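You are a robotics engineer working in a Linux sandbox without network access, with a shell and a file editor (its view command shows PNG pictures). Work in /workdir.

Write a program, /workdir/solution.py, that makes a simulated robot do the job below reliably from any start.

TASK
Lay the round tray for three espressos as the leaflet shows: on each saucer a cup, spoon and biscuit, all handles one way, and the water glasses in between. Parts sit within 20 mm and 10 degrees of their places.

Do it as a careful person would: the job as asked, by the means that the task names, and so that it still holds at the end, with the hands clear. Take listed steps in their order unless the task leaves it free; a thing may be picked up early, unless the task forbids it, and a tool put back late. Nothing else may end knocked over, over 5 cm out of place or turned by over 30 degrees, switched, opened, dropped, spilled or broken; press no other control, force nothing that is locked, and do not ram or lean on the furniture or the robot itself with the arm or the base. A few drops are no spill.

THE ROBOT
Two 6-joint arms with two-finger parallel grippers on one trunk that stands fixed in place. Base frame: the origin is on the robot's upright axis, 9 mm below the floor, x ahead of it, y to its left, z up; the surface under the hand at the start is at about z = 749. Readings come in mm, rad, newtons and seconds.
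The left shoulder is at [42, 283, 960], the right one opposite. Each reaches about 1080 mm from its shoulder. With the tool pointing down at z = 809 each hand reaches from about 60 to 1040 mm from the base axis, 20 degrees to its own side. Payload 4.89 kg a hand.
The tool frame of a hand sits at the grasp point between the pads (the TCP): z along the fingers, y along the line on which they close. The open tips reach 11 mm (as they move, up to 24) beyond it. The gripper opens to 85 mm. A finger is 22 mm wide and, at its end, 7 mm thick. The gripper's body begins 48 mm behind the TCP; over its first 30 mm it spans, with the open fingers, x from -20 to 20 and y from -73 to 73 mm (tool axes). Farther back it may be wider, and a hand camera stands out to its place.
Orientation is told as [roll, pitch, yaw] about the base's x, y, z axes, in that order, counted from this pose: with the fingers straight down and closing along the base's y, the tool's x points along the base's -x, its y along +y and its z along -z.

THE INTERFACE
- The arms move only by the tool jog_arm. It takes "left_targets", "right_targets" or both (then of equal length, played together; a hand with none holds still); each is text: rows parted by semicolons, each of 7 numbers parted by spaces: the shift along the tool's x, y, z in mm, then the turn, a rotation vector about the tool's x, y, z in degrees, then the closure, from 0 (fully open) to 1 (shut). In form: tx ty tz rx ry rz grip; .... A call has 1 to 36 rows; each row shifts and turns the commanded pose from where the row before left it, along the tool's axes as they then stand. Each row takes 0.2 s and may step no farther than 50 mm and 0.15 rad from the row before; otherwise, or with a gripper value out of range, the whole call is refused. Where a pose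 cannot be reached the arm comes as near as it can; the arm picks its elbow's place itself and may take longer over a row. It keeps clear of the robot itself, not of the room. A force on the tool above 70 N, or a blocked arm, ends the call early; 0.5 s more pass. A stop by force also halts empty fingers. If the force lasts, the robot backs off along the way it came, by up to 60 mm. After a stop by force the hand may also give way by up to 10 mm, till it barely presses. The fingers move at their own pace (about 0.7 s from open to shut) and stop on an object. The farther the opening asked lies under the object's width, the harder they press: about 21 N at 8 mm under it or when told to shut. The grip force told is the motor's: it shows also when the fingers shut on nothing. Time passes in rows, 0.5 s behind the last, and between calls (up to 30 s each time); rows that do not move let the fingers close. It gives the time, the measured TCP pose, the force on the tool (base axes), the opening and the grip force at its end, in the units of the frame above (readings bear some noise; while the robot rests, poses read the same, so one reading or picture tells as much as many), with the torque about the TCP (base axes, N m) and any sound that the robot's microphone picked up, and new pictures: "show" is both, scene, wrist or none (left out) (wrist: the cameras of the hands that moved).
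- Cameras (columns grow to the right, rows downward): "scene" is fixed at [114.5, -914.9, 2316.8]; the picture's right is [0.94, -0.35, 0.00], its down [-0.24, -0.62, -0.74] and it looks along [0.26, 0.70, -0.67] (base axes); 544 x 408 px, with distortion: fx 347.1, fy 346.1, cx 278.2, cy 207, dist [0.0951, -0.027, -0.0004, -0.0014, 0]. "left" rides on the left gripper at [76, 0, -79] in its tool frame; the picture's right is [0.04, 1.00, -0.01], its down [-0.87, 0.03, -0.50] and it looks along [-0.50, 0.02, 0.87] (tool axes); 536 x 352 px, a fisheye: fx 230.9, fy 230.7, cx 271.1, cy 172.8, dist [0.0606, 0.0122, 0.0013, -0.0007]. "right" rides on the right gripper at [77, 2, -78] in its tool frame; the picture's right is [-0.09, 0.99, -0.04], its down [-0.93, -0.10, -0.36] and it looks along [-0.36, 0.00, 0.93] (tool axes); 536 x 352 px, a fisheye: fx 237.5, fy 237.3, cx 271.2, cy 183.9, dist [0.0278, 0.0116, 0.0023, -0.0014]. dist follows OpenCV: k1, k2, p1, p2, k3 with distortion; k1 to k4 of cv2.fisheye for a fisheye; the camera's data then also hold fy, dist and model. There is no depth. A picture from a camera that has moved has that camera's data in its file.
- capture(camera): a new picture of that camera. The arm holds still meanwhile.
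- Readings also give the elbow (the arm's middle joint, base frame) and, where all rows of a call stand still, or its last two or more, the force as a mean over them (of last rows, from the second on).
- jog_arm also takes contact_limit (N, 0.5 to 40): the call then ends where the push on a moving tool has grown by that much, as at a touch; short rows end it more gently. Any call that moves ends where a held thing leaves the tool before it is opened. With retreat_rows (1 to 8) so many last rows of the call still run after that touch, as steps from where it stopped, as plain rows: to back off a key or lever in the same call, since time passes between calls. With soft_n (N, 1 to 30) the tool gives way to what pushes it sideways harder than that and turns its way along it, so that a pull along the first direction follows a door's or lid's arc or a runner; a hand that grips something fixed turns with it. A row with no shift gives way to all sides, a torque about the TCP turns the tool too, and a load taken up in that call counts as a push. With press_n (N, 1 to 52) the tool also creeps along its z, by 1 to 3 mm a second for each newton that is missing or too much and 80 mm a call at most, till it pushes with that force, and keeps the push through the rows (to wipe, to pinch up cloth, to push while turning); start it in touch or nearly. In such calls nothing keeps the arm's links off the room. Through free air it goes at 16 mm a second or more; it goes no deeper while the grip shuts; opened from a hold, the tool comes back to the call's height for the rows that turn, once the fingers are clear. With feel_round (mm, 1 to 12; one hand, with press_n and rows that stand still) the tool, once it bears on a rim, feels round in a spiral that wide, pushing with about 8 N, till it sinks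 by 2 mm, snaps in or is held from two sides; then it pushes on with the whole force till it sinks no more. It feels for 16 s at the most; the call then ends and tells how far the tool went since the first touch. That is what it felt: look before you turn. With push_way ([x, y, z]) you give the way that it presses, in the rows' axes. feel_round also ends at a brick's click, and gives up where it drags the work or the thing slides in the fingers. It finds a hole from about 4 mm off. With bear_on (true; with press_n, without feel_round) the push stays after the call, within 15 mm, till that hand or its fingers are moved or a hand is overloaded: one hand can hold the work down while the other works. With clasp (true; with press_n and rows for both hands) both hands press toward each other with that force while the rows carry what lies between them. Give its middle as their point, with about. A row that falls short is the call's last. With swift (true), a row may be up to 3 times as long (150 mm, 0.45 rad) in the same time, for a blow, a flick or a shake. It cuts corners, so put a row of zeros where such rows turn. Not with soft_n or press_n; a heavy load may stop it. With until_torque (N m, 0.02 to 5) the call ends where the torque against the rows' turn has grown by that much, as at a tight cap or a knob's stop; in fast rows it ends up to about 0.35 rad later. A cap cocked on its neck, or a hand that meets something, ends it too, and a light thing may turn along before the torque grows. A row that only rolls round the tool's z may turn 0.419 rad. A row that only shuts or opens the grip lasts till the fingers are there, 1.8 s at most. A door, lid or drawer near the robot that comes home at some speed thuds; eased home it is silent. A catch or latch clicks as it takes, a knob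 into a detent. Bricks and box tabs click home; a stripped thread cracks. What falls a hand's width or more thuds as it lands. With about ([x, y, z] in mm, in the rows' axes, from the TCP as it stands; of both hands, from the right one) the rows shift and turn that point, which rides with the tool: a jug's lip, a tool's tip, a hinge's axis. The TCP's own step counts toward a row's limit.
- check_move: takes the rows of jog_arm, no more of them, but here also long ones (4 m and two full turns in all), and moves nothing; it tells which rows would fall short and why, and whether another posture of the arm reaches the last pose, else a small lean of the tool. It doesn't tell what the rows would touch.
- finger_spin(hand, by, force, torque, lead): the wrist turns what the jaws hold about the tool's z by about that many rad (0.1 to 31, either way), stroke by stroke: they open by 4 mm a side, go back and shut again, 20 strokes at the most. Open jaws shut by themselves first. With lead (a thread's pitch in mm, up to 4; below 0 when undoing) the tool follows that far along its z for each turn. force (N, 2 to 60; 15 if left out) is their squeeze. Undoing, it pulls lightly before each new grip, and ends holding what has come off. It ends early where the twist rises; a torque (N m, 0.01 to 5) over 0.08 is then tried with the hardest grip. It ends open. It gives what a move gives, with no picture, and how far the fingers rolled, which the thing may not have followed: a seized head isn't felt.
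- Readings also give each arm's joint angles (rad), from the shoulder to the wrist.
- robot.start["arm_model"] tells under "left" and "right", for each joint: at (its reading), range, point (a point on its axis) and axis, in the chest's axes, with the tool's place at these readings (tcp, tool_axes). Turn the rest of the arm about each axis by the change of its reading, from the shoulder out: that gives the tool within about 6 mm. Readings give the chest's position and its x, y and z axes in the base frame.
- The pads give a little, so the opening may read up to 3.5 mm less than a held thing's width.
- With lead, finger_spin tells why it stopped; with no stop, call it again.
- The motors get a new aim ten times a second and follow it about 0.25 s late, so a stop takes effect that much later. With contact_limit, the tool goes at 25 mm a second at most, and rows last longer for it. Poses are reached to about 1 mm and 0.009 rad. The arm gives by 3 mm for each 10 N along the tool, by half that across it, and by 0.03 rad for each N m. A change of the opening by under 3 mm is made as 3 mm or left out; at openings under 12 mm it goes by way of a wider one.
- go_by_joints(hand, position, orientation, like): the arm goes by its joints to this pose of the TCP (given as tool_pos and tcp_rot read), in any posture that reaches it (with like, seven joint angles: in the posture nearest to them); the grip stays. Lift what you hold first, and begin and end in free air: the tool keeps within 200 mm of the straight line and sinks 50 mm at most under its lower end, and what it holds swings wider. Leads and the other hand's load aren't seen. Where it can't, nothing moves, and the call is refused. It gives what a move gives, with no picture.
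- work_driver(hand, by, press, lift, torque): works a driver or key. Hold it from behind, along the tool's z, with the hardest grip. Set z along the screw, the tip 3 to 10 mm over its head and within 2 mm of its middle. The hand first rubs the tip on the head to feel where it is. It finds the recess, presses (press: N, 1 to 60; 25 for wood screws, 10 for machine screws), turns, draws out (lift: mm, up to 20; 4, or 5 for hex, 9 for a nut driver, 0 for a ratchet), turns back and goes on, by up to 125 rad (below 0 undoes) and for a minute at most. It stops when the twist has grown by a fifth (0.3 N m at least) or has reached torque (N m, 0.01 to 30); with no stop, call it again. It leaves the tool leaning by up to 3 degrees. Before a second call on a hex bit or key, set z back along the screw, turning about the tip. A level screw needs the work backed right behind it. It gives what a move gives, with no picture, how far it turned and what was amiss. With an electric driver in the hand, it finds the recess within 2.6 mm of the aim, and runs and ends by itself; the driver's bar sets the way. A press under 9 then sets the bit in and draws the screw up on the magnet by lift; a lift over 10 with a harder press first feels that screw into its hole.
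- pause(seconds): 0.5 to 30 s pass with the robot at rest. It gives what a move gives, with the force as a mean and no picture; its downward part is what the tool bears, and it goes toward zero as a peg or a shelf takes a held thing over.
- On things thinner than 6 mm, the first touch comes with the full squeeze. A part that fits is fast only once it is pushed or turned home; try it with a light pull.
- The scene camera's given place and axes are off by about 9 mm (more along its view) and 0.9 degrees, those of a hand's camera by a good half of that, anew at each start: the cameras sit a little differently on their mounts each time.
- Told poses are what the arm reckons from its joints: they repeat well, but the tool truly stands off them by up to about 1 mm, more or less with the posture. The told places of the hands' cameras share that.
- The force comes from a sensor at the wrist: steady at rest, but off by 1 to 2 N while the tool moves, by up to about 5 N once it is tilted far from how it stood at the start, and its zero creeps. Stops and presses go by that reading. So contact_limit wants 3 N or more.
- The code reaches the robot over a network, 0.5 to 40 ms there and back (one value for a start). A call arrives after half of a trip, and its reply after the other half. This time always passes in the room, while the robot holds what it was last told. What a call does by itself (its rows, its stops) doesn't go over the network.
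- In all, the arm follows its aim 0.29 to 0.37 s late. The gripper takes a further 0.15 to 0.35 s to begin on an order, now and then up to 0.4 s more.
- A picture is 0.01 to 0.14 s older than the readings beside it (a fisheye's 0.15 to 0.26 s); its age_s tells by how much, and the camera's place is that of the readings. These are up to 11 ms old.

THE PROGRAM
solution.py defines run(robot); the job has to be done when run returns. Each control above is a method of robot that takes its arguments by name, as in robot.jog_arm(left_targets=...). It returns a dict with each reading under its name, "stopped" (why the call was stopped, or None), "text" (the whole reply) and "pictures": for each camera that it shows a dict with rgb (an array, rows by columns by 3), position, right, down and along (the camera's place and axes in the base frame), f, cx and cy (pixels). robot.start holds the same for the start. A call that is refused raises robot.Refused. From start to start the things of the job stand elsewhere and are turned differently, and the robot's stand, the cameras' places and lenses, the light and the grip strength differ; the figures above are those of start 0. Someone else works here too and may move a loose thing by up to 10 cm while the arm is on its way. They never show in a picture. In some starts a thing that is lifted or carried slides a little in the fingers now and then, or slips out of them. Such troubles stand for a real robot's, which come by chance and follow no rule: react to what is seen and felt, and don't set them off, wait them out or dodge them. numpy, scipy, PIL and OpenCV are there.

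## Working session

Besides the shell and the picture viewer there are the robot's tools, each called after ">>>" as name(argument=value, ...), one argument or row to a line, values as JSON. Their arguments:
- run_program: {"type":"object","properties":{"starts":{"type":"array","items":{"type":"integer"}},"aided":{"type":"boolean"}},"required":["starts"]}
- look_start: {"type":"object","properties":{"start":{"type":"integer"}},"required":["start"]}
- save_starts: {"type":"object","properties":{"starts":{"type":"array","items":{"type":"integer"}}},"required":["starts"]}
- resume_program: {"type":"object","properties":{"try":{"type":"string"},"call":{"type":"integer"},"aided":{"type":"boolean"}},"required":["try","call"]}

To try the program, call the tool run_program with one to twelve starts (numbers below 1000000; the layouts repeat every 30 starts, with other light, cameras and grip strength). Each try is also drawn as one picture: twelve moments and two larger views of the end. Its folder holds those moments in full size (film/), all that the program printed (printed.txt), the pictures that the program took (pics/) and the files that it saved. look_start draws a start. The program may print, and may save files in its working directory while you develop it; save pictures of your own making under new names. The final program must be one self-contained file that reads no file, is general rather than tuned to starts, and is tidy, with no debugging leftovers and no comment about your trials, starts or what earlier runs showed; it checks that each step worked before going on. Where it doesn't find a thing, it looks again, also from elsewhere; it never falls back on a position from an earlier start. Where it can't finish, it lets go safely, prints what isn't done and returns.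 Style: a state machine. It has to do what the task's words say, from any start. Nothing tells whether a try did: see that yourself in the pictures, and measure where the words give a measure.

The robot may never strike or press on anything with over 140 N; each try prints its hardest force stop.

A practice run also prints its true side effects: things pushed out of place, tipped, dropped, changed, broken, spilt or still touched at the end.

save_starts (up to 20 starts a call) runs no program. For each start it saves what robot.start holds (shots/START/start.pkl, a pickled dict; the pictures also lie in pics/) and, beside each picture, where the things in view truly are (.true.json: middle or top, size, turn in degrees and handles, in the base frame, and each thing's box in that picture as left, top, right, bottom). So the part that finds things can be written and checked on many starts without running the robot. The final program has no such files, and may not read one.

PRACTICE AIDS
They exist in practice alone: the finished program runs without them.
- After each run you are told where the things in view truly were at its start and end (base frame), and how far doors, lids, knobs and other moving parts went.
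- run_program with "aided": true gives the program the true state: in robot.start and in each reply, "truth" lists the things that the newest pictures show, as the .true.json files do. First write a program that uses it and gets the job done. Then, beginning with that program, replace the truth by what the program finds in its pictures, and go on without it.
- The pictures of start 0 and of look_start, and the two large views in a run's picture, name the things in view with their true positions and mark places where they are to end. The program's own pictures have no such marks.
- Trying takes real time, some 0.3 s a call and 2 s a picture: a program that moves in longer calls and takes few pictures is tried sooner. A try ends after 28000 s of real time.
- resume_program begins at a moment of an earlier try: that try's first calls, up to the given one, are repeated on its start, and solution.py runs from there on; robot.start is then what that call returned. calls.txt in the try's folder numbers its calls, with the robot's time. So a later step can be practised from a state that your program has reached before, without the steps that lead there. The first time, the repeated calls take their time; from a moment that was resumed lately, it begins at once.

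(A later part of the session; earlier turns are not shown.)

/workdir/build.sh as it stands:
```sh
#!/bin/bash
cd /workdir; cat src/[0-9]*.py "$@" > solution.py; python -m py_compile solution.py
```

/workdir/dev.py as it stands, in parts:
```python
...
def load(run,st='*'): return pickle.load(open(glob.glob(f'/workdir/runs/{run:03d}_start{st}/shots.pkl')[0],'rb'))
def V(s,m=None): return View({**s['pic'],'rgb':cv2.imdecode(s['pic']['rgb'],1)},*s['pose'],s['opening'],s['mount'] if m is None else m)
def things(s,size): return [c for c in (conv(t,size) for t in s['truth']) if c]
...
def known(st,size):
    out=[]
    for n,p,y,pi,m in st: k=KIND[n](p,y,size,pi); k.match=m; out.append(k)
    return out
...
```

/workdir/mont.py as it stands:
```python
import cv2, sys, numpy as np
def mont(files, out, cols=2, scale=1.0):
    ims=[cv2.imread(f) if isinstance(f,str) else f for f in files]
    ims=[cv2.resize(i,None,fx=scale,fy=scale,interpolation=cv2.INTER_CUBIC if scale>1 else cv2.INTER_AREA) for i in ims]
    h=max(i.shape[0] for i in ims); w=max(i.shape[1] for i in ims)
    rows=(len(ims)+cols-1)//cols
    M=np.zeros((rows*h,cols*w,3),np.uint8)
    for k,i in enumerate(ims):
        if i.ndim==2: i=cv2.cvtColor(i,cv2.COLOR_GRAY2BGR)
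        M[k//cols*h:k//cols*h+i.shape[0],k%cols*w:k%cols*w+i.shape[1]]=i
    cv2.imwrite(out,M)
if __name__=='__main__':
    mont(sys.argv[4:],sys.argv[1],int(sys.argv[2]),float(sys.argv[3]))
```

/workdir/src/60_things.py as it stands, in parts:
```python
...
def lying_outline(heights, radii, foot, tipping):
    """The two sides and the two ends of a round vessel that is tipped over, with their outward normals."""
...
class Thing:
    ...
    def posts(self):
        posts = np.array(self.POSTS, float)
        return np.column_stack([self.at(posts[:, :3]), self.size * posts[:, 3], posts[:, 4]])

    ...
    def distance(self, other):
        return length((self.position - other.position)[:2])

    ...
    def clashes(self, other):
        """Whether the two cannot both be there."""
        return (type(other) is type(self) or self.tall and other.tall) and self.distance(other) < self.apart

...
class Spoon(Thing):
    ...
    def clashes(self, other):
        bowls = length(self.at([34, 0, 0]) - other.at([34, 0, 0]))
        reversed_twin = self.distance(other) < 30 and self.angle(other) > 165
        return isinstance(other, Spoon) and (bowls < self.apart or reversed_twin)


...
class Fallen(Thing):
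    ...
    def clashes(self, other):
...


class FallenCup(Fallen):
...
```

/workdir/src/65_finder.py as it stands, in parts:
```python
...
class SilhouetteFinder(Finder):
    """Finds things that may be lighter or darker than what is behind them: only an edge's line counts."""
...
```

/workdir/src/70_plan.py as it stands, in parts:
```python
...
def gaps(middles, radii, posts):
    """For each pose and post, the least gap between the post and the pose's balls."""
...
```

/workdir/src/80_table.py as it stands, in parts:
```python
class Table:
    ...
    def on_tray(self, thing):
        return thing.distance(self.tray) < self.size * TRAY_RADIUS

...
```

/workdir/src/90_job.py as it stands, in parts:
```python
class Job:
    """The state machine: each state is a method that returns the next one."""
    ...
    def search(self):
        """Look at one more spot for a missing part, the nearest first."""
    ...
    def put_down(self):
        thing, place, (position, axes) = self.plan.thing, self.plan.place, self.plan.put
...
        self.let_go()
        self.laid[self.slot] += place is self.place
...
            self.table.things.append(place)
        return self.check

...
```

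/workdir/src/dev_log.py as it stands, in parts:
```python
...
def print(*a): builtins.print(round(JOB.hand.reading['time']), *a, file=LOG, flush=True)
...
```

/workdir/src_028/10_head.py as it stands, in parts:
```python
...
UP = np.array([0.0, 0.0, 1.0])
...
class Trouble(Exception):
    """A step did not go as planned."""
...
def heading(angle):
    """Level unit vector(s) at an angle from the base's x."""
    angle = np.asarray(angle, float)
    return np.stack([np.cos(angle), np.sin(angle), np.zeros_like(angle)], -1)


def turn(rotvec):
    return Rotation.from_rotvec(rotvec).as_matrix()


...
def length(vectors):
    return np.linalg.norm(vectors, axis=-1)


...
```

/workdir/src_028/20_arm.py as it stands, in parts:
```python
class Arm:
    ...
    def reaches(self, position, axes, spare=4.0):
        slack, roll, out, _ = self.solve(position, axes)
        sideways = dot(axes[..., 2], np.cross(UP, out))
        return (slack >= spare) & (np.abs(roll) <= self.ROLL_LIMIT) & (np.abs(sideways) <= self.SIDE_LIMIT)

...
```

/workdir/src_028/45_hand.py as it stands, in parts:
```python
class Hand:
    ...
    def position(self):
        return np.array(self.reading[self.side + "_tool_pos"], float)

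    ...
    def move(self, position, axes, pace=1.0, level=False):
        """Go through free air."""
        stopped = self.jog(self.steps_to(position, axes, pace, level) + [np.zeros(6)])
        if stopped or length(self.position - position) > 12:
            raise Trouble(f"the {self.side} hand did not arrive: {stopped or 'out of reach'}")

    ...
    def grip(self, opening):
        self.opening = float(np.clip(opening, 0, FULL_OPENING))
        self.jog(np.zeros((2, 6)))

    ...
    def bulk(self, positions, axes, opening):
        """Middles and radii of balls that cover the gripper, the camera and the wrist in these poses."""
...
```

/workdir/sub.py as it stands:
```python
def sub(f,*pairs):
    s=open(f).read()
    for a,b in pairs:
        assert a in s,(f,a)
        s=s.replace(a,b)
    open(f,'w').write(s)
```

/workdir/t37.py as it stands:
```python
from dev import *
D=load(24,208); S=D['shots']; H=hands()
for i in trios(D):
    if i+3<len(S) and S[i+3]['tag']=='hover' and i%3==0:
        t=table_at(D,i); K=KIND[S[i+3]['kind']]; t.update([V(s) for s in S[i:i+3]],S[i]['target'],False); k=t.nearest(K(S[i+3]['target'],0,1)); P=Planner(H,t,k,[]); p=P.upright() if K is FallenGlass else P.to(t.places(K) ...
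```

```bash
cd /workdir && cat src/90_job.py; cat src/dev_log.py; cat t40.py
```

```text
class Job:
    """The state machine: each state is a method that returns the next one."""

    TRIES, TROUBLES = 14, 25
    # How far a part may be off, in mm and degrees: to be left alone once it is laid, and by the task.
    LOOSE, ALLOWED = (15, 8.5), (20, 10)
    # Where to look for parts, from the tray's middle.
    BOARDS = [(-10, 340, 0), (130, 340, 0), (-30, -330, 0), (80, -310, 0), (190, -310, 0)]
    EVERYWHERE = [(x, y, 0) for x in (-120, 30, 180) for y in range(-480, 481, 160)]

    def __init__(self, robot):
        self.robot = robot
        self.hands = [Hand(robot, side) for side in ("left", "right")]
        self.hand = self.hands[0]
        self.rim = self.table = self.slot = self.place = self.plan = None
        self.tries, self.laid, self.doubts, self.troubles = Counter(), Counter(), Counter(), 0
        self.spots, self.failed_grasps = [], []
        self.loaded = self.reviewed = False

    def run(self):
        state = self.find_tray
        while state:
            try:
                state = state()
            except (Trouble, self.robot.Refused) as trouble:
                print(f"{state.__name__}: {trouble}")
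                self.troubles += 1
                state = self.recover if self.troubles < self.TROUBLES + 4 else None
        self.report()

    # States

    def find_tray(self):
        self.tries[Tray] += 1
        hand = self.use(self.hands[(self.tries[Tray] + 1) % 2])
        around = np.array([800.0, 0.0, 765.0])
        for ahead, aside, distance in [(0, 80, 470), (-100, 200, 520), (80, -60, 520)]:
            self.rim = dark_disc(hand.look(around + [ahead, -aside, 0] * hand.arm.mirror, distance, roll=0), around)
            if self.rim:
                return self.measure_tray
        raise Trouble("the tray is not in sight")

    def measure_tray(self):
        """Both cameras learn their mounts from the tray's rim; a touch tells its height."""
        (rim, radius), views, fits = self.rim, [], []
        for hand in sorted(self.hands, key=lambda hand: length(hand.arm.base - rim)):
            inward = self.use(hand).arm.mirror[1]
            own = [hand.look(rim - [0, 40 * inward, 0], distance, (forward, left * inward), roll, aside)
                   for distance, forward, left, roll, aside in RIM_VIEWS]
            if not fits:
                _, rim, radius = calibrate(own, rim, radius, 20)
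                depth = (TRAY_RIM - TRAY_FLOOR) * radius / TRAY_RADIUS
                rim[2] = hand.touch(rim - [50, 20 * inward, depth]) + depth
                hand.rise(rim[2] + HOVER)
            hand.mount, rim, radius = calibrate(own, rim, radius, 0.1)
            fits.append([*rim, radius])
            views += own
        if np.ptp(fits, axis=0).max() > 5:
            raise Trouble("the two cameras disagree about the tray")
        *rim, radius = np.mean(fits, 0)
        self.table = Table(rim, radius, table_heading(views, rim - TRAY_RIM * UP))
        self.spots = list(self.table.tray.at(self.BOARDS + sorted(self.EVERYWHERE, key=lambda spot: spot[1])))
        return self.scan

    def scan(self):
        """Look over the boards, and then elsewhere for as long as a part is missing."""
        self.survey(self.spots.pop(0), afresh=True)
        complete = all(len(self.table.all_of(kind)) >= COVERS for kind in ORDER)
        return self.scan if len(self.spots) > (len(self.EVERYWHERE) if complete else 0) else self.next_place

    def next_place(self):
        """Find the first place, in the leaflet's order, that still wants its part."""
        table = self.table
        for kind in ORDER:
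            for index, place in enumerate(table.places(kind)):
                slot = kind, index
                if table.is_filled(place, *(kind.snug if self.laid[slot] < 2 else self.LOOSE)):
                    self.laid[slot] = 2
                elif self.tries[slot] < self.TRIES and table.is_ready(place):
                    self.slot, self.place = slot, place
                    return self.choose_part
        return self.finish if self.reviewed else self.review

    def choose_part(self):
        spare = self.table.spare_for(self.place)
        if not spare:
            fallen = self.place.tall and self.table.worth_a_try(FALLEN[type(self.place)])
            return self.stand_up if fallen else self.search
        self.spots = []
        self.plan = cheapest(self.planner(thing).direct(thing, self.place) for thing in spare)
        return self.inspect

    def search(self):
        """Look at one more spot for a missing part, the nearest first."""
        if not self.spots:
            self.spots = sorted(self.table.tray.at(self.EVERYWHERE), key=lambda spot: length(spot - self.hand.position))
        self.survey(self.spots.pop(0), afresh=True)
        if not self.spots:
            self.tries[self.slot] += 5
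            self.table.missed, self.table.upset = [], True
        return self.next_place

    def inspect(self):
        """Look at the part closely and plan its move, or that of a cup or glass in its way."""
        table = self.table
        self.tries[self.slot] += 1
        self.survey(self.plan.thing.position, self.plan.hand)
        thing = table.nearest(self.plan.thing, 20)
        if thing is None:
            return self.next_place
        self.plan = self.planner(thing).to(self.place)
        if self.plan.cost > 5 and table.is_filled(self.place, *self.LOOSE):
            self.laid[self.slot] = 2
            return self.next_place
        blocker = table.tall_beside([thing, self.place], 130 if np.isinf(self.plan.cost) else 0 if thing.tall else 55)
        if blocker and (np.isinf(self.plan.cost) or table.on_tray(blocker)):
            self.plan = self.planner(blocker).aside()
        if np.isinf(self.plan.cost):
            raise Trouble(f"no grasp brings the {thing.name} to its place")
        return self.reach

    def stand_up(self):
        """Look closely at a cup or glass that lies on its side, and plan to set it upright."""
        fallen = self.table.worth_a_try(FALLEN[type(self.place)])[0]
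        self.tries[self.slot] += 1
        self.survey(fallen.position)
        fallen = self.table.nearest(fallen, 40)
        if fallen is None:
            return self.next_place
        self.plan = self.planner(fallen).upright()
        blocker = self.table.tall_beside([fallen], 110)
        if blocker and self.plan.cost > 6:
            self.plan = cheapest([self.plan, self.planner(blocker).aside()])
        if np.isinf(self.plan.cost):
            self.table.missed.append(fallen)
            raise Trouble(f"no grasp stands the {fallen.name} up")
        return self.reach

    def reach(self):
        plan = self.plan
        hand, thing, (position, axes) = self.use(plan.hand), plan.thing, plan.pick
        hand.opening, self.reviewed = plan.opening, False
        entry = position - thing.slide * axes[:, 2]
        hand.move(hand.arm.drawn_in(np.append(entry[:2], self.table.height + HOVER), axes), axes)
        if self.doubts[self.slot] < 2 and not self.table.is_unchanged(thing, hand.view()):
            self.doubts[self.slot] += 1
            self.survey(thing.position)
            return self.next_place
        hand.move(entry + 20 * UP, axes, 0.6)
        short = hand.feel(entry, axes)
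        if thing.slide and short < 4:
            short = hand.feel(position, axes)
        if hand.reading["stopped"]:
            if isinstance(thing, Spoon) and short > 1.2 and self.table.note_rail(hand, thing):
                hand.rise(self.table.height + HOVER)
                return self.next_place
            if length(hand.position - position) > 6:
                raise self.miss(f"the hand met something on its way to the {thing.name}")
            if not thing.slide:
                # The tips come forward as they close.
                hand.move(hand.position + (tip_depth(plan.width) - tip_depth(plan.opening)) * UP, axes)
        return self.grasp

    def grasp(self):
        hand, thing = self.hand, self.plan.thing
        hand.grip(self.plan.width - SQUEEZE)
        if not hand.holds or abs(hand.width - self.plan.width) > 6:
            raise self.miss(f"the fingers did not get the {thing.name}")
        self.loaded = True
        self.table.take(thing)
        if self.table.on_floor(thing):
            hand.feel(hand.position + self.table.way_out(thing) + UP, hand.axes)
        return self.carry

    def carry(self):
        hand, thing, put = self.hand, self.plan.thing, self.plan.put
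        posts, pick, (position, axes) = self.table.posts(), (hand.position, hand.axes), put
        held = (self.plan.place.position - position) @ axes
        for height in max(pick[0][2], position[2]) + thing.sag + np.arange(30, 200, 10):
            ends = [(hand.arm.drawn_in(np.append(point[:2], height), frame), frame) for point, frame in (pick, put)]
            positions, frames = hand.arm.route(*ends, True, 80)
            feet = positions + frames @ held - thing.sag * UP
            if min(gaps(*hand.bulk(positions, frames, hand.width), posts).min(),
                   gaps(feet[:, None], np.zeros(1), posts + [0, 0, 0, thing.size * thing.span, 0]).min()) > 15:
                break
        above = position + 15 * UP + thing.sag * (UP + 0.5 * axes[:, 2] * [1, 1, 0])
        for pose, pace in ((ends[0], 0.4), (ends[1], 0.7), ((above, axes), 0.5)):
            hand.move(*pose, pace, level=True)
            if not hand.holds:
                raise Trouble(f"the {thing.name} slipped out")
        return self.put_down

    def put_down(self):
        thing, place, (position, axes) = self.plan.thing, self.plan.place, self.plan.put
        self.hand.feel(position + thing.drop * UP, axes, 15 if thing.sag else 4)
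        self.let_go()
        self.laid[self.slot] += place is self.place
        self.table.things.append(place)
        return self.check

    def check(self):
        self.survey(self.plan.place.position)
        return self.next_place

    def review(self):
        for saucer in self.table.places(Saucer):
            self.survey(saucer.position)
        self.reviewed = True
        return self.next_place

    def recover(self):
        """Bring a load back, or else set it down; then get clear and look again."""
        hand, plan = self.hand, self.plan
        if self.table is None:
            hand.rise(hand.home[2] - 100)
            return self.find_tray if self.tries[Tray] < 4 and self.troubles < 4 else self.finish
        if self.loaded and hand.holds:
            if plan.place is not plan.thing:
                self.plan = plan._replace(place=plan.thing, put=plan.pick)
                return self.carry
            hand.feel(np.append(hand.position[:2], self.table.height), hand.axes)
        spot, self.table.upset = hand.position, plan is not None
        self.let_go()
        if self.troubles >= self.TROUBLES:
            return self.finish
        if plan is None:
            return self.scan if self.spots else self.next_place
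        self.survey(spot)
        return self.next_place

    def finish(self):
        for hand in self.hands:
            hand.park()

    # Helpers

    def planner(self, thing):
        return Planner(self.hands, self.table, thing, self.failed_grasps)

    def miss(self, why):
        """Note a failed grasp, so that other grasps and other parts are preferred."""
        self.failed_grasps.append(self.plan.pick)
        self.table.missed.append(self.plan.thing)
        return Trouble(why)

    def use(self, hand):
        """Work with this hand, the other out of its way."""
        for other in self.hands:
            if other is not hand:
                other.park()
        self.hand = hand
        return hand

    def survey(self, point, hand=None, afresh=False):
        """Look at the things round a point from three sides."""
        target, distance = np.append(point[:2], self.table.height + 35), 235
        hand = hand or self.hand
        if target[1] * hand.arm.mirror[1] > 200:
            hand = self.hands[int(target[1] < 0)]
        side = 0.17 if self.use(hand).position[1] < target[1] else -0.17
        first = hand.look(target, distance, (-0.09, side))
        lower = (target - first.position)[0] / distance + 0.3
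        others = [hand.look(target, distance, lean) for lean in ((lower, 0), (-0.09, -side))]
        self.table.update([first, *others], target, afresh)

    def let_go(self):
        hand, self.loaded = self.hand, False
        if self.plan and self.plan.hand is hand and hand.opening < FULL_OPENING:
            hand.grip(self.plan.opening)
            if self.plan.thing.slide:
                hand.move(hand.position - self.plan.thing.slide * hand.axes[:, 2], hand.axes, 0.2)
        hand.rise(self.table.height + HOVER)

    def report(self):
        if self.table is None:
            print("Not done: the tray could not be measured, so nothing is laid.")
            return
        for kind in ORDER:
            missing = sum(not self.table.is_filled(place, *self.ALLOWED) for place in self.table.places(kind))
            if missing:
                print(f"Not done: the {kind.name} is missing or out of place at {missing} of its {COVERS} places.")


def run(robot):
    Job(robot).run()


import pickle, traceback, builtins, time
np.set_printoptions(precision=1, suppress=True, linewidth=200)
SHOTS = []; Righted.name = 'RIGHTED'
LOG = open('log.txt', 'w')
def print(*a): builtins.print(round(JOB.hand.reading['time']), *a, file=LOG, flush=True)
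def conv(t, s):
    for K in ORDER:
        if K.name in t['name']:
            p = np.array(t['centre'][:2] + [t['foot_top_z'][0]]); y = np.radians(t['yaw'])
            if K is Cup: p -= 11 * s * heading(y)
            if K is Spoon: p[2] = t['centre'][2] - 5.5
            if K is Biscuit: p[2] = t['centre'][2] - 4.5
            k = K(p, y, s); k.t = t
            return k
def diff(a, b, yaw):
    return f"{(a.position - b.position) @ yawed(yaw)} {np.degrees(wrap(a.yaw - b.yaw, 2 * np.pi / a.symmetry)) * (a.symmetry < 9):.1f}"
def _view(self):
    r = self.robot.capture(camera=self.side)
    pic = r["pictures"][self.side]
    v = View(pic, self.position, self.axes, min(self.width, FULL_OPENING), self.mount)
    v.truth = r.get('truth')
    v.rec = dict(cam=self.side, pic={**pic, 'rgb': cv2.imencode('.png', pic['rgb'])[1]}, truth=v.truth, pose=(self.position, self.axes),
                 opening=min(self.width, FULL_OPENING), mount=self.mount, tag='cal', time=self.reading['time'])
    SHOTS.append(v.rec)
    return v
Hand.view = _view
def state_of(table): return [(t.name, t.position.copy(), t.yaw, t.pitch, t.match) for t in table.things]
_jog, _update, _unch, _check, _feel, _grasp = Hand.jog, Table.update, Table.is_unchanged, Job.check, Hand.feel, Job.grasp
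def jog(self, steps, **o):
    r = _jog(self, steps, **o)
    if r and (not o or 'as was asked' not in r): print('   STOP', r[:150])
    if 'sound' in self.reading['text']: print('   SOUND', [l for l in self.reading['text'].split('\n') if 'sound' in l])
    return r
def feel(self, p, a, *f):
    r = _feel(self, p, a, *f)
    if self.reading['stopped']: print('   touch', 'put' if JOB.loaded else 'pick', round(r, 1))
    return r
def update(self, views, target, afresh):
    for v in views: v.rec.update(tag='trio', target=target, before=state_of(self), afresh=afresh)
    old, tray = list(self.things), self.tray.position.copy()
    _update(self, views, target, afresh)
    views[0].rec['after'] = state_of(self)
    if length(tray - self.tray.position) > 0: print('   TRAY MOVED', self.tray.position - tray)
    has = lambda L, t, d: any(type(c) is type(t) and c.distance(t) < d for c in L)
    for t in old:
        if not has(self.things, t, 8): print('   gone', len(SHOTS) - 3, t.name, t.position)
    for t in self.things:
        if not has(old, t, 8) and not afresh: print('   new', len(SHOTS) - 3, t.name, t.position, round(t.match, 2))
    if afresh: print('   have', [len(self.all_of(k)) for k in ORDER])
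    if views[-1].truth:
        T = [c for v in views for c in (conv(t, self.size) for t in v.truth) if c]
        for t in self.things:
            if t not in old and not isinstance(t, Fallen):
                c = min((c for c in T if type(c) is type(t)), key=t.distance, default=None)
                if c is None or length(c.position - t.position) > 5 or t.symmetry < 9 and c.angle(t) > 3.5:
                    print('   SEEN WRONG', len(SHOTS) - 3, t.name, round(t.match, 2), c and diff(t, c, 0))
def unch(self, thing, view):
    view.rec.update(tag='hover', kind=thing.name, target=thing.position, before=state_of(self))
    r = _unch(self, thing, view)
    if not r: print('   changed', len(SHOTS) - 1, thing.name)
    return r
def grasp(self):
    try: return _grasp(self)
    finally: self.w = round(self.hand.width - self.plan.width, 1)
def check(self):
    r = _check(self); p = self.plan.place; c = self.table.nearest(p)
    t = min((c for c in (conv(t, p.size) for t in SHOTS[-1]['truth'] or []) if type(c) is type(p)), key=p.distance, default=None)
    print(p.name, self.slot[1] if p is self.place else 'STOPOVER', self.plan.hand.side, 'cost', round(self.plan.cost, 1), 'w', self.w, *['CROSS'][:int(30 < self.plan.width < 40)], 'ERR', c and diff(c, p, self.table.tray.yaw), c and round(c.match, 2), *(['true', diff(t, p, self.table.tray.yaw)] if t else []))
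    return r
Hand.jog, Table.update, Table.is_unchanged, Job.check, Hand.feel, Job.grasp = jog, update, unch, check, feel, grasp
_let = Job.let_go
def let_go(self):
    p = self.plan and self.plan.place
    if self.loaded and 'truth' in self.robot.start and p.flat:
        r = self.robot.capture(camera=self.hand.side)
        t = min((c for c in (conv(t, p.size) for t in r['truth']) if type(c) is type(p)), key=p.distance, default=None)
        if t: print('   inhand', p.name, diff(t, p, self.table.tray.yaw), 'tilt', t.t['tilt'], 'tool', 57 * self.hand.axes[:, 2] @ yawed(self.table.tray.yaw)[:, :2])
    return _let(self)
def run(robot):
    global JOB
    JOB = Job(robot)
    try:
        JOB.run()
    except Exception:
        print(traceback.format_exc())
    t = JOB.table
    print('END cpu', round(time.process_time()), 'heading', t and round(np.degrees(t.tray.yaw), 1))
    pickle.dump(dict(shots=SHOTS, tray=t and (t.tray.position, t.tray.yaw, t.size), mounts={h.side: h.mount for h in JOB.hands}, end=t and state_of(t)), open('shots.pkl', 'wb'))
from t15 import *
C=pickle.load(open('v/C.pkl','rb')); L=[l for l in pickle.load(open('v/L.pkl','rb')) if 'glass' in l[4]]
FC,FG=FallenCup,FallenGlass; LF=lambda K,*a:(SilhouetteFinder if K is FC else Finder)(K,*a)
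NEG=[]
for st in range(217,225):
    D=load(28,st); S=D['shots']
    for i in [i for i in trios(D) if S[i]['time']>560][:6:2]: NEG.append((st,i,S[i:i+3],D['tray'],None))
def job(a):
    (st,i,ss,tray,c),K=a; kn=[k for k in known(ss[0]['after'],tray[2]) if c is None or length((k.position-c)[:2])>50] if c is None or st in(223,216) else []
    vs=[V(s) for s in ss]; out=[]; at=ss[0]['target'] if c is None or K is FC else c+[10,10,0]
    for k in LF(K,tray[2],vs).search(np.append(at[:2],tray[0][2]),150):
        if any(map(k.clashes,kn)) or k.position[2]<tray[0][2]-5: continue
        kn.append(k); lab='T' if c is not None and length((k.position-c)[:2])<30 else 'F'
        g=level_grid(np.zeros(3),45,55,.8)[...,[1,0,2]]@yawed(k.yaw).T+k.position+28*UP
        out.append((lab,k.likeness,label(bgr(vs[0].sample(g)[0]),lab+' '.join(f'{100*x:.0f}' for x in (k.likeness,k.match))),k.position[2]-tray[0][2],k.yaw))
    if c is not None and not any(o[0]=='T' for o in out): print('MISS',st,i)
    return out
if __name__=='__main__':
    K=eval(sys.argv[1]); data=C if K is FC else [(*l[:4],np.array(l[7]['centre'],float)) for l in L]
    with Pool(2) as p: RR=p.map(job,[(c,K) for c in data+NEG])
    R=sum(RR,[]); T=[r for r in R if r[0]=='T']; F=sorted([r for r in R if r[0]=='F'],key=lambda r:-r[1])
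    print(np.array([(r[1],r[3]) for r in T]).T,np.array([r[1] for r in F[:12]]),sep='\n')
    if K is FG: print([round(np.degrees(wrap(r[4]-l[6]))) for rr,l in zip(RR,L) for r in rr if r[0]=='T'])
    mont([r[2] for r in T[:10]+F[:10]],'v/a.png',10)
```

```bash
cd /workdir && python - <<'E'
from sub import sub
sub('src/60_things.py',("return self.distance(other) < self.apart and not isinstance(other, Saucer)","return self.distance(other) < (50 if isinstance(other, Saucer) else self.apart)"))
sub('src/90_job.py',("""        self.table.things.append(place)
        return self.check""","""        if not isinstance(place, Righted):
            self.table.things.append(place)
        return self.check"""))
E
./build.sh src/dev_log.py && cat dev.py | head -60 && time python t40.py FC
```

```text
import pickle,glob,time,sys
from mont import mont
for f in sorted(glob.glob('/workdir/src/[0-9]*.py')): exec(compile(open(f).read(),f,'exec'))
np.set_printoptions(precision=1,suppress=True,linewidth=200)
def conv(t, s):
    for K in ORDER:
        if K.name in t['name']:
            p = np.array(t['centre'][:2] + [t['foot_top_z'][0]]); y = np.radians(t['yaw'])
            if K is Cup: p -= 11 * s * heading(y)
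            if K is Spoon: p[2] = t['centre'][2] - 5.5
            if K is Biscuit: p[2] = t['centre'][2] - 4.5
            k = K(p, y, s); k.t = t
            return k
def load(run,st='*'): return pickle.load(open(glob.glob(f'/workdir/runs/{run:03d}_start{st}/shots.pkl')[0],'rb'))
def V(s,m=None): return View({**s['pic'],'rgb':cv2.imdecode(s['pic']['rgb'],1)},*s['pose'],s['opening'],s['mount'] if m is None else m)
def things(s,size): return [c for c in (conv(t,size) for t in s['truth']) if c]
def bgr(im): return np.ascontiguousarray(im.clip(0,255)[...,::-1].astype(np.uint8))
def crop(v,p,half=60,n=300):
    d=p-v.position; d/=length(d); r=np.cross(d,UP); r/=length(r); u=np.cross(r,d)
    a=np.linspace(-half,half,n)
    return bgr(v.sample(p+a[None,:,None]*r-a[:,None,None]*u)[0])
KIND={K.name:K for K in (FallenCup,FallenGlass)+ORDER}
def known(st,size):
    out=[]
    for n,p,y,pi,m in st: k=KIND[n](p,y,size,pi); k.match=m; out.append(k)
    return out
def trios(D): return [i for i,s in enumerate(D['shots']) if 'after' in s]
def table_of(D):
    pos,yaw,size=D['tray']; return Table(pos+size*TRAY_RIM*UP,size*175,yaw)
def label(im,t): cv2.putText(im,t,(2,12),0,.4,(0,0,255)); return im
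class FakeRobot:
    start=pickle.load(open(sorted(glob.glob('/workdir/shots/*/start.pkl'))[0],'rb'))
def hands(): return [Hand(FakeRobot,s) for s in('left','right')]
def table_at(D,i):
    t=table_of(D); S=D['shots']; t.things=known(S[i]['after'],t.size)
    first=[j for j in trios(D) if not S[j]['afresh']][0]
    t.vacated=[k for k in known(S[first]['before'],t.size) if not k.flat and not t.nearest(k,20)]
    return t
MISS 223 143
MISS 216 331
MISS 223 539
MISS 223 529
[[ 0.56  0.63  0.58  0.64  0.52  0.72]
 [ 9.25  7.11  6.36  6.75  5.5  11.64]]
[0.53 0.5  0.46 0.43 0.42 0.4 ]
real	1m9.094s
user	2m1.440s
sys	0m1.661s
```

View /workdir/v/a.png

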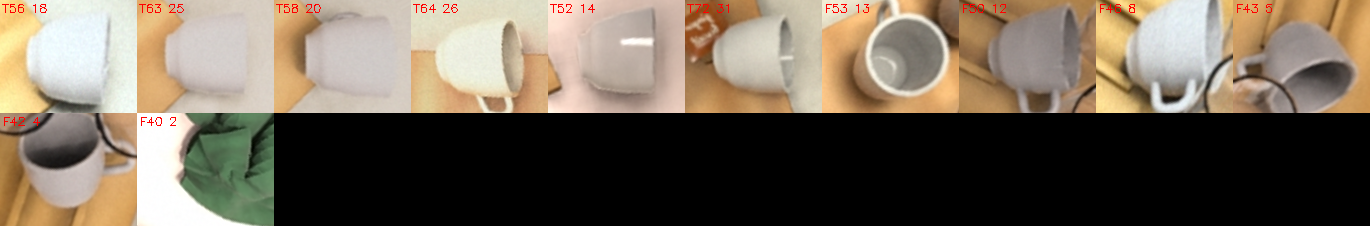

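```bash
cd /workdir && cat > t41.py <<'E'
from dev import *
C=pickle.load(open('v/C.pkl','rb'))
for st,i,ss,tray,c in C:
    vs=[V(s) for s in ss]; kn=known(ss[0]['after'],tray[2]) if 'after' in ss[0] else []
    F=SilhouetteFinder(FallenCup,tray[2],vs); FallenCup.sure=0.2
    fs=F.search(np.append(c[:2],tray[0][2]),25)
    print(st,i,c-[0,0,tray[0][2]],'target off',round(length((ss[0]['target']-c)[:2])),[(round(k.likeness,2),round(np.degrees(k.yaw)),round(k.position[2]-tray[0][2]),round(k.in_sight,2),[o.name for o in kn if k.clashes(o)]) for k in fs[:3]])
E
python t41.py; grep -i cup runs/028_start223/*.txt | grep -v log.txt | head; ls runs/028_start223
```

```text
223 152 [1058.  -121.    30.8] target off 49 [(np.float32(0.54), 57, 8, np.float32(1.0), []), (np.float32(0.29), 13, 1, np.float32(1.0), []), (np.float32(0.28), 47, 2, np.float32(1.0), [])]
223 123 [1058.  -121.    30.8] target off 68 [(np.float32(0.62), 62, 7, np.float32(1.0), []), (np.float32(0.63), 62, 7, np.float32(1.0), []), (np.float32(0.62), 62, 8, np.float32(1.0), [])]
223 126 [1058.  -121.    30.8] target off 120 [(np.float32(0.58), 63, 6, np.float32(1.0), []), (np.float32(0.57), 62, 6, np.float32(1.0), []), (np.float32(0.56), 64, 9, np.float32(1.0), [])]
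223 539 [ 901.  -206.    32.8] target off 42 [(np.float32(0.38), 229, 4, np.float32(1.0), [])]
223 529 [ 901.  -206.    32.8] target off 80 []
223 143 [ 901.  -206.    32.8] target off 92 [(np.float32(0.43), 254, 16, np.float32(1.0), [])]
216 249 [ 943.  -539.    31.3] target off 55 [(np.float32(0.56), 88, 7, np.float32(1.0), []), (np.float32(0.56), 88, 7, np.float32(1.0), []), (np.float32(0.35), 351, 0, np.float32(1.0), [])]
216 331 [ 943.  -539.    31.3] target off 132 [(np.float32(0.45), 336, -9, np.float32(0.69), []), (np.float32(0.38), 531, 21, np.float32(0.63), []), (np.float32(0.38), 83, 8, np.float32(0.67), [])]
207 29 [ 608. -507.   23.] target off 69 [(np.float32(0.49), 207, -3, np.float32(1.0), []), (np.float32(0.5), 209, -2, np.float32(1.0), []), (np.float32(0.45), 120, 15, np.float32(1.0), [])]
213 77 [ 790.  -550.    31.9] target off 57 [(np.float32(0.73), 268, 13, np.float32(1.0), []), (np.float32(0.74), 268, 12, np.float32(1.0), []), (np.float32(0.74), 268, 12, np.float32(1.0), [])]
calls.txt
film
film.png
log.txt
pics
printed.txt
shots.pkl
solution.py
```

```bash
cd /workdir && cat > t41.py <<'E'
from dev import *
from multiprocessing import Pool
C=pickle.load(open('v/C.pkl','rb'))
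def job(th):
    H,R=np.array([0, 5, 14, 28, 55]), np.array([17, 18, 24, 27.5, 29]); t=np.radians(th)
    FallenCup.EDGES=lying_outline(H,R,np.array([-27,0,-(H*np.cos(t)-R*np.sin(t)).min()]),turn([0,t,0])); FallenCup.sure=0.2; out=[]
    for st,i,ss,tray,c in C:
        fs=SilhouetteFinder(FallenCup,tray[2],[V(s) for s in ss]).search(np.append(c[:2],tray[0][2]),25)
        k=max(fs,key=lambda k:k.likeness,default=None)
        out.append(k and f'{100*k.likeness:.0f}/{np.degrees(k.yaw)%360:.0f}/{k.position[2]-tray[0][2]:.0f}')
    return th,out
with Pool(2) as p:
    for r in p.map(job,[62,68,74,80]): print(*r)
E
python t41.py
```

```text
62 ['42/333/-2', '46/65/14', '55/62/14', None, '39/90/6', '38/252/20', '38/167/16', None, '43/103/7', '40/185/12']
68 ['51/58/9', '53/62/10', '57/62/11', '39/233/16', '36/82/9', '42/254/20', '49/89/18', '24/318/3', '46/206/-5', '56/268/9']
74 ['55/57/8', '60/62/8', '57/61/9', '30/239/9', '35/243/12', '43/252/18', '53/88/14', None, '51/208/-3', '69/269/14']
80 ['57/56/8', '62/62/6', '58/62/6', '46/242/5', '38/236/12', '43/254/15', '56/88/6', '45/336/-10', '53/208/-1', '74/268/11']
```

```bash
cd /workdir && cat > src/dev_tip.py <<'E'


rng = np.random.default_rng(int(time.time() * 1000) % 100000)
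_carry = Job.carry; N = Counter()
Job.TROUBLES = 30
def carry(self):
    hand, thing, t = self.hand, self.plan.thing, self.table
    if type(thing) is Cup and not t.on_tray(thing):
        N[self.slot] += 1
        if self.slot[0] is Cup and N[self.slot] == 1:
            hand.move(hand.position + 30 * UP, hand.axes, 0.4)
            a = turn(rng.uniform(0.4, 0.7) * heading(rng.uniform(0, 6.28))) @ hand.axes
            p = hand.position + rng.uniform(10, 25) * UP
            for _ in range(20):
                if hand.arm.reaches(p, a) and gaps(*hand.bulk(p[None], a[None], 70), t.posts()).min() > 8: break
                a = turn(rng.uniform(0.4, 0.7) * heading(rng.uniform(0, 6.28))) @ hand.axes
            else: a = hand.axes
            hand.move(p, a, 0.4)
            hand.grip(self.plan.width + 8); print('   LET FALL')
            raise Trouble('the cup slipped out')
    if isinstance(thing, Fallen): print('   RIGHTING', thing.name, round(thing.likeness, 2), thing.position)
    return _carry(self)
Job.carry = carry
E
./build.sh src/dev_log.py src/dev_tip.py && sed -i 's/K is FallenGlass/issubclass(K,Fallen)/' t37.py && python t37.py; awk 'length>120{print FILENAME": "FNR}' src/[0-9]*.py
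```

```text
saucer 0.9 True; spoon 1.6 True; glass 0.0 True; cup 0.0 True; glass 0.0 True; fallen glass 0.3 True; glass 0.0 True; glass 0.0 True; 
```

>>> run_program(
  starts=[223,216,204,208],
  aided=true,
)

```text
start 223: the program ran to its end; ended at 1128 s after 598 calls; force stops 0; side effects: none; picture: runs/029_start223/film.png
truly, at the start (base frame, mm): round bar tray middle [797.0, 37.0, 749.0], turned -71.0 degrees; small saucer middle [620.0, 412.0, 755.0], turned -49.0 degrees; demitasse cup middle [1021.0, -164.0, 774.0], turned -10.0 degrees; demitasse spoon middle [777.0, -285.0, 759.0], turned 129.0 degrees; wrapped ginger biscuit middle [817.0, -407.0, 759.0], turned -162.0 degrees; small water glass middle [940.0, -189.0, 785.0], turned 87.0 degrees; small saucer middle [739.0, 302.0, 755.0], turned -103.0 degrees; demitasse cup middle [1071.0, -248.0, 774.0], turned -48.0 degrees; demitasse spoon middle [815.0, -278.0, 758.0], turned 113.0 degrees; wrapped ginger biscuit middle [876.0, -388.0, 759.0], turned 108.0 degrees; small water glass middle [955.0, -266.0, 785.0], turned -25.0 degrees; small saucer middle [815.0, 459.0, 755.0], turned 39.0 degrees; demitasse cup middle [1084.0, -320.0, 774.0], turned 16.0 degrees; demitasse spoon middle [855.0, -257.0, 759.0], turned 116.0 degrees; wrapped ginger biscuit middle [935.0, -368.0, 759.0], turned -70.0 degrees; small water glass middle [852.0, 347.0, 785.0], turned -48.0 degrees
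truly, at the end (base frame, mm): round bar tray middle [797.0, 37.0, 749.0], turned -71.0 degrees; small saucer middle [892.0, 49.0, 750.0], turned -72.0 degrees; demitasse cup middle [737.0, 102.0, 782.0], turned -83.0 degrees; demitasse spoon middle [932.0, 48.0, 763.0], turned 101.0 degrees; wrapped ginger biscuit middle [718.0, -61.0, 760.0], turned -82.0 degrees; small water glass middle [668.0, 19.0, 781.0], turned 101.0 degrees; small saucer middle [735.0, 114.0, 750.0], turned -94.0 degrees; demitasse cup middle [764.0, -66.0, 782.0], turned -80.0 degrees; demitasse spoon middle [777.0, 117.0, 764.0], turned 97.0 degrees; wrapped ginger biscuit middle [689.0, 107.0, 761.0], turned 98.0 degrees; small water glass middle [876.0, -65.0, 781.0], turned 19.0 degrees; small saucer middle [762.0, -54.0, 750.0], turned 47.0 degrees; demitasse cup middle [895.0, 36.0, 782.0], turned -81.0 degrees; demitasse spoon middle [804.0, -51.0, 764.0], turned 96.0 degrees; wrapped ginger biscuit middle [847.0, 42.0, 760.0], turned -85.0 degrees; small water glass middle [845.0, 156.0, 781.0], turned -62.0 degrees

start 216: the program ran to its end; ended at 1023 s after 549 calls; force stops 0; side effects: none; picture: runs/029_start216/film.png
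truly, at the start (base frame, mm): round bar tray middle [791.0, -171.0, 762.0], turned -88.0 degrees; small saucer middle [763.0, 229.0, 767.0], turned -41.0 degrees; demitasse cup middle [914.0, -408.0, 786.0], turned -2.0 degrees; demitasse spoon middle [684.0, -463.0, 770.0], turned 77.0 degrees; wrapped ginger biscuit middle [688.0, -575.0, 773.0], turned 90.0 degrees; small water glass middle [830.0, -430.0, 797.0], turned 19.0 degrees; small saucer middle [844.0, 85.0, 767.0], turned -67.0 degrees; demitasse cup middle [915.0, -487.0, 786.0], turned -160.0 degrees; demitasse spoon middle [728.0, -448.0, 772.0], turned 90.0 degrees; wrapped ginger biscuit middle [742.0, -575.0, 773.0], turned 90.0 degrees; small water glass middle [815.0, -506.0, 797.0], turned -79.0 degrees; small saucer middle [955.0, 198.0, 767.0], turned 45.0 degrees; demitasse cup middle [935.0, -571.0, 786.0], turned 137.0 degrees; demitasse spoon middle [761.0, -451.0, 772.0], turned 84.0 degrees; wrapped ginger biscuit middle [796.0, -575.0, 773.0], turned 90.0 degrees; small water glass middle [952.0, 89.0, 796.0], turned 131.0 degrees
truly, at the end (base frame, mm): round bar tray middle [791.0, -171.0, 762.0], turned -88.0 degrees; small saucer middle [883.0, -195.0, 763.0], turned -84.0 degrees; demitasse cup middle [765.0, -89.0, 792.0], turned -105.0 degrees; demitasse spoon middle [806.0, -93.0, 776.0], turned 75.0 degrees; wrapped ginger biscuit middle [725.0, -70.0, 772.0], turned 77.0 degrees; small water glass middle [823.0, -290.0, 791.0], turned 26.0 degrees; small saucer middle [767.0, -80.0, 763.0], turned -44.0 degrees; demitasse cup middle [723.0, -250.0, 792.0], turned -105.0 degrees; demitasse spoon middle [922.0, -206.0, 776.0], turned 74.0 degrees; wrapped ginger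 biscuit middle [840.0, -185.0, 772.0], turned 77.0 degrees; small water glass middle [878.0, -82.0, 791.0], turned -11.0 degrees; small saucer middle [728.0, -239.0, 763.0], turned 53.0 degrees; demitasse cup middle [881.0, -206.0, 792.0], turned -102.0 degrees; demitasse spoon middle [765.0, -252.0, 776.0], turned 73.0 degrees; wrapped ginger biscuit middle [685.0, -229.0, 772.0], turned 75.0 degrees; small water glass middle [671.0, -140.0, 791.0], turned 116.0 degrees

start 204: the program ran to its end; ended at 1455 s after 710 calls; force stops 0; side effects: none; picture: runs/029_start204/film.png
truly, at the start (base frame, mm): round bar tray middle [815.0, 36.0, 756.0], turned -98.0 degrees; small saucer middle [703.0, 421.0, 763.0], turned 135.0 degrees; demitasse cup middle [963.0, -225.0, 781.0], turned 63.0 degrees; demitasse spoon middle [707.0, -281.0, 768.0], turned 86.0 degrees; wrapped ginger biscuit middle [711.0, -401.0, 768.0], turned 92.0 degrees; small water glass middle [858.0, -229.0, 792.0], turned -115.0 degrees; small saucer middle [824.0, 304.0, 763.0], turned 59.0 degrees; demitasse cup middle [998.0, -323.0, 781.0], turned -51.0 degrees; demitasse spoon middle [754.0, -280.0, 768.0], turned 92.0 degrees; wrapped ginger biscuit middle [785.0, -399.0, 768.0], turned 91.0 degrees; small water glass middle [868.0, -329.0, 792.0], turned -79.0 degrees; small saucer middle [912.0, 431.0, 763.0], turned 163.0 degrees; demitasse cup middle [968.0, -387.0, 781.0], turned 171.0 degrees; demitasse spoon middle [800.0, -278.0, 768.0], turned 92.0 degrees; wrapped ginger biscuit middle [836.0, -398.0, 768.0], turned 92.0 degrees; small water glass middle [944.0, 324.0, 792.0], turned -30.0 degrees
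truly, at the end (base frame, mm): round bar tray middle [815.0, 36.0, 756.0], turned -98.0 degrees; small saucer middle [909.0, 33.0, 758.0], turned 106.0 degrees; demitasse cup middle [772.0, 107.0, 787.0], turned -96.0 degrees; demitasse spoon middle [949.0, 29.0, 771.0], turned 85.0 degrees; wrapped ginger biscuit middle [728.0, 119.0, 767.0], turned 87.0 degrees; small water glass middle [692.0, 42.0, 786.0], turned -93.0 degrees; small saucer middle [772.0, 117.0, 758.0], turned 72.0 degrees; demitasse cup middle [766.0, -53.0, 787.0], turned -91.0 degrees; demitasse spoon middle [809.0, 112.0, 770.0], turned 88.0 degrees; wrapped ginger biscuit middle [867.0, 34.0, 767.0], turned 82.0 degrees; small water glass middle [872.0, -72.0, 786.0], turned -63.0 degrees; small saucer middle [767.0, -42.0, 758.0], turned 171.0 degrees; demitasse cup middle [909.0, 22.0, 787.0], turned -92.0 degrees; demitasse spoon middle [806.0, -47.0, 771.0], turned 85.0 degrees; wrapped ginger biscuit middle [723.0, -41.0, 767.0], turned 86.0 degrees; small water glass middle [881.0, 140.0, 786.0], turned -38.0 degrees

start 208: the program ran to its end; ended at 1088 s after 564 calls; force stops 0; side effects: none; picture: runs/029_start208/film.png
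truly, at the start (base frame, mm): round bar tray middle [780.0, 16.0, 749.0], turned -112.0 degrees; small saucer middle [744.0, 435.0, 756.0], turned 116.0 degrees; demitasse cup middle [995.0, -233.0, 773.0], turned 26.0 degrees; demitasse spoon middle [722.0, -260.0, 757.0], turned 89.0 degrees; wrapped ginger biscuit middle [719.0, -385.0, 758.0], turned 89.0 degrees; small water glass middle [881.0, -217.0, 783.0], turned 67.0 degrees; small saucer middle [831.0, 288.0, 756.0], turned -54.0 degrees; demitasse cup middle [971.0, -317.0, 773.0], turned 42.0 degrees; demitasse spoon middle [754.0, -259.0, 757.0], turned 88.0 degrees; wrapped ginger biscuit middle [779.0, -386.0, 758.0], turned 178.0 degrees; small water glass middle [874.0, -306.0, 783.0], turned -141.0 degrees; small saucer middle [944.0, 390.0, 756.0], turned -115.0 degrees; demitasse cup middle [965.0, -393.0, 773.0], turned 155.0 degrees; demitasse spoon middle [810.0, -262.0, 757.0], turned 66.0 degrees; wrapped ginger biscuit middle [838.0, -388.0, 758.0], turned 89.0 degrees; small water glass middle [937.0, 279.0, 784.0], turned 173.0 degrees
truly, at the end (base frame, mm): round bar tray middle [780.0, 16.0, 749.0], turned -112.0 degrees; small saucer middle [875.0, 8.0, 750.0], turned 87.0 degrees; demitasse cup middle [725.0, -72.0, 780.0], turned -97.0 degrees; demitasse spoon middle [776.0, 99.0, 763.0], turned 84.0 degrees; small water glass middle [654.0, 25.0, 779.0], turned 90.0 degrees; small saucer middle [739.0, 104.0, 750.0], turned -31.0 degrees; demitasse cup middle [737.0, 93.0, 780.0], turned -94.0 degrees; demitasse spoon middle [915.0, 2.0, 763.0], turned 83.0 degrees; wrapped ginger biscuit middle [683.0, -57.0, 760.0], turned -96.0 degrees; small water glass middle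 [833.0, -96.0, 779.0], turned -104.0 degrees; small saucer middle [727.0, -62.0, 750.0], turned -114.0 degrees; demitasse cup middle [874.0, -2.0, 780.0], turned -94.0 degrees; demitasse spoon middle [765.0, -68.0, 763.0], turned 83.0 degrees; wrapped ginger biscuit middle [831.0, 12.0, 760.0], turned 85.0 degrees; small water glass middle [850.0, 119.0, 779.0], turned 158.0 degrees
```

```bash
cd /workdir && for s in 223 216 204 208; do echo "== $s"; awk '/LET FALL/{f=1} f' runs/029_start$s/log.txt | grep -v 'touch\|inhand\|have' | sed 's/  */ /g; s/ERR.*//' | cut -c1-70 | tr '\n' '|' | cut -c1-2600; echo; done; grep -i biscuit runs/029_start208/log.txt | cut -c1-120
```

```text
== 223
657 LET FALL|657 carry: the cup slipped out|667 new 115 cup [1078.2 -334.9 744.3] 0.28|717 cup STOPOVER right cost 2.1 w -1.0 |769 cup 0 left cost 0.0 w -0.7 |812 LET FALL|812 carry: the cup slipped out|820 new 136 cup [1019.4 -179.3 744.3] 0.3|858 cup 1 right cost 1.9 w -1.0 |892 LET FALL|892 carry: the cup slipped out|901 new 150 cup [1073.8 -238.4 744.7] 0.27|913 reach: the hand met something on its way to the cup|922 gone 157 cup [1074.1 -238.5 743.9]|922 new 157 cup [1038.8 -285.3 744.3] 0.31|956 cup 2 right cost 0.4 w -0.7 |1002 glass 0 left cost 0.0 w -0.3 |1052 glass 1 right cost 0.0 w 0.0 |1092 glass 2 right cost 0.0 w -0.3 |1128 END cpu 160 heading 8.0|

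== 216
651 LET FALL|651 carry: the cup slipped out|661 new 110 cup [ 951.6 -561.1 758. ] 0.28|700 cup 0 right cost 0.0 w 0.3 |727 LET FALL|727 carry: the cup slipped out|738 new 124 cup [ 913.7 -418.5 758.3] 0.31|781 cup 1 right cost 0.3 w 0.7 |806 STOP stopped in row 9 (right hand): the held thing left the tool; |806 carry: the right hand did not arrive: stopped in row 9 (right hand|817 new 138 cup [ 930.5 -489.3 759.1] 0.32|854 cup 2 right cost 0.0 w -0.1 |896 glass 0 right cost 0.0 w -0.6 |934 glass 1 right cost 0.0 w -0.6 |983 glass 2 left cost 0.1 w 0.1 |1023 END cpu 147 heading -14.4|

== 204
728 LET FALL|728 carry: the cup slipped out|739 new 116 cup [ 994.1 -392.6 754.2] 0.32|786 cup STOPOVER right cost 3.0 w 0.5 |833 cup 0 left cost 0.1 w 0.1 |870 LET FALL|870 carry: the cup slipped out|881 new 137 fallen cup [1064.7 -310.7 739.2] 0.33|934 SEEN WRONG 144 spoon 0.23 [ 0.4 -0.4 5.4] 2.0|934 cup 1 right cost 0.2 w 0.1 |970 RIGHTING fallen cup 0.72 [1063.3 -310.7 743.7]|994 fallen cup STOPOVER right cost 3.3 w 1.2 |1027 RIGHTING fallen cup 0.77 [ 979.6 -390. 756.2]|1055 new 158 cup [ 991. -310.1 754.9] 0.32|1055 RIGHTED STOPOVER right cost 0.3 w 1.9 |1080 LET FALL|1080 carry: the cup slipped out|1092 new 165 fallen cup [1034. -269.5 752.8] 0.32|1129 RIGHTING fallen cup 0.74 [1033.9 -269.7 755.8]|1152 gone 172 fallen cup [ 979.9 -387.9 754.6]|1152 new 172 fallen cup [ 985.3 -403.4 761.1] 0.09|1152 new 172 fallen cup [ 968.5 -475.3 755.1] 0.0|1152 fallen cup STOPOVER right cost 2.9 w 1.9 |1167 gone 175 fallen cup [ 968.5 -475.3 755.1]|1181 changed 178 fallen cup|1221 RIGHTING fallen cup 0.61 [ 986.2 -397.3 761.4]|1245 new 186 cup [ 998.4 -295.7 754.2] 0.32|1245 RIGHTED STOPOVER right cost 0.3 w 1.5 |1286 cup 2 right cost 0.1 w 0.5 |1333 glass 0 left cost 0.0 w 0.1 |1380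 glass 1 right cost 0.0 w -0.6 |1421 glass 2 right cost 0.0 w 0.5 |1455 END cpu 259 heading -2.4|

== 208
593 LET FALL|593 carry: the cup slipped out|602 new 102 cup [ 985.1 -385.7 744.4] 0.32|643 cup 0 right cost 0.1 w 0.1 |671 LET FALL|671 carry: the cup slipped out|682 new 116 fallen cup [1022.5 -161.3 735.8] 0.2|682 new 116 fallen cup [ 872.7 -122.5 736.5] 0.02|734 cup 1 right cost 0.2 w 0.5 |766 RIGHTING fallen cup 0.66 [1022.2 -160.3 737.4]|798 fallen cup STOPOVER right cost 3.1 w 1.2 |828 RIGHTING fallen cup 0.74 [832.2 282.6 749. ]|856 gone 137 fallen cup [ 872.7 -122.5 736.5]|856 new 137 cup [742.8 431.1 747. ] 0.35|856 RIGHTED STOPOVER left cost 0.4 w 1.4 |879 LET FALL|879 carry: the cup slipped out|888 new 144 cup [762. 430.9 747.4] 0.29|923 cup 2 left cost 0.0 w -0.8 |964 glass 0 left cost 0.0 w -0.0 |1012 glass 1 right cost 0.0 w 0.4 |1052 glass 2 right cost 0.0 w 0.4 |1088 END cpu 177 heading -4.8|

482 biscuit 0 right cost 3.5 w -0.4 ERR [ 1.3  0.2 -3.7] 0.3 0.35 true [ 3.1 -0.  -1.7] -0.2
524 biscuit 1 right cost 3.5 w -0.4 ERR [ 1.1  0.3 -4. ] 0.4 0.35 true [ 3.6 -0.1 -1.7] 0.8
563 biscuit 2 right cost 3.6 w -0.4 ERR [ 0.9  2.1 -3. ] -0.7 0.34 true [ 3.1  1.8 -1.7] -1.2
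```

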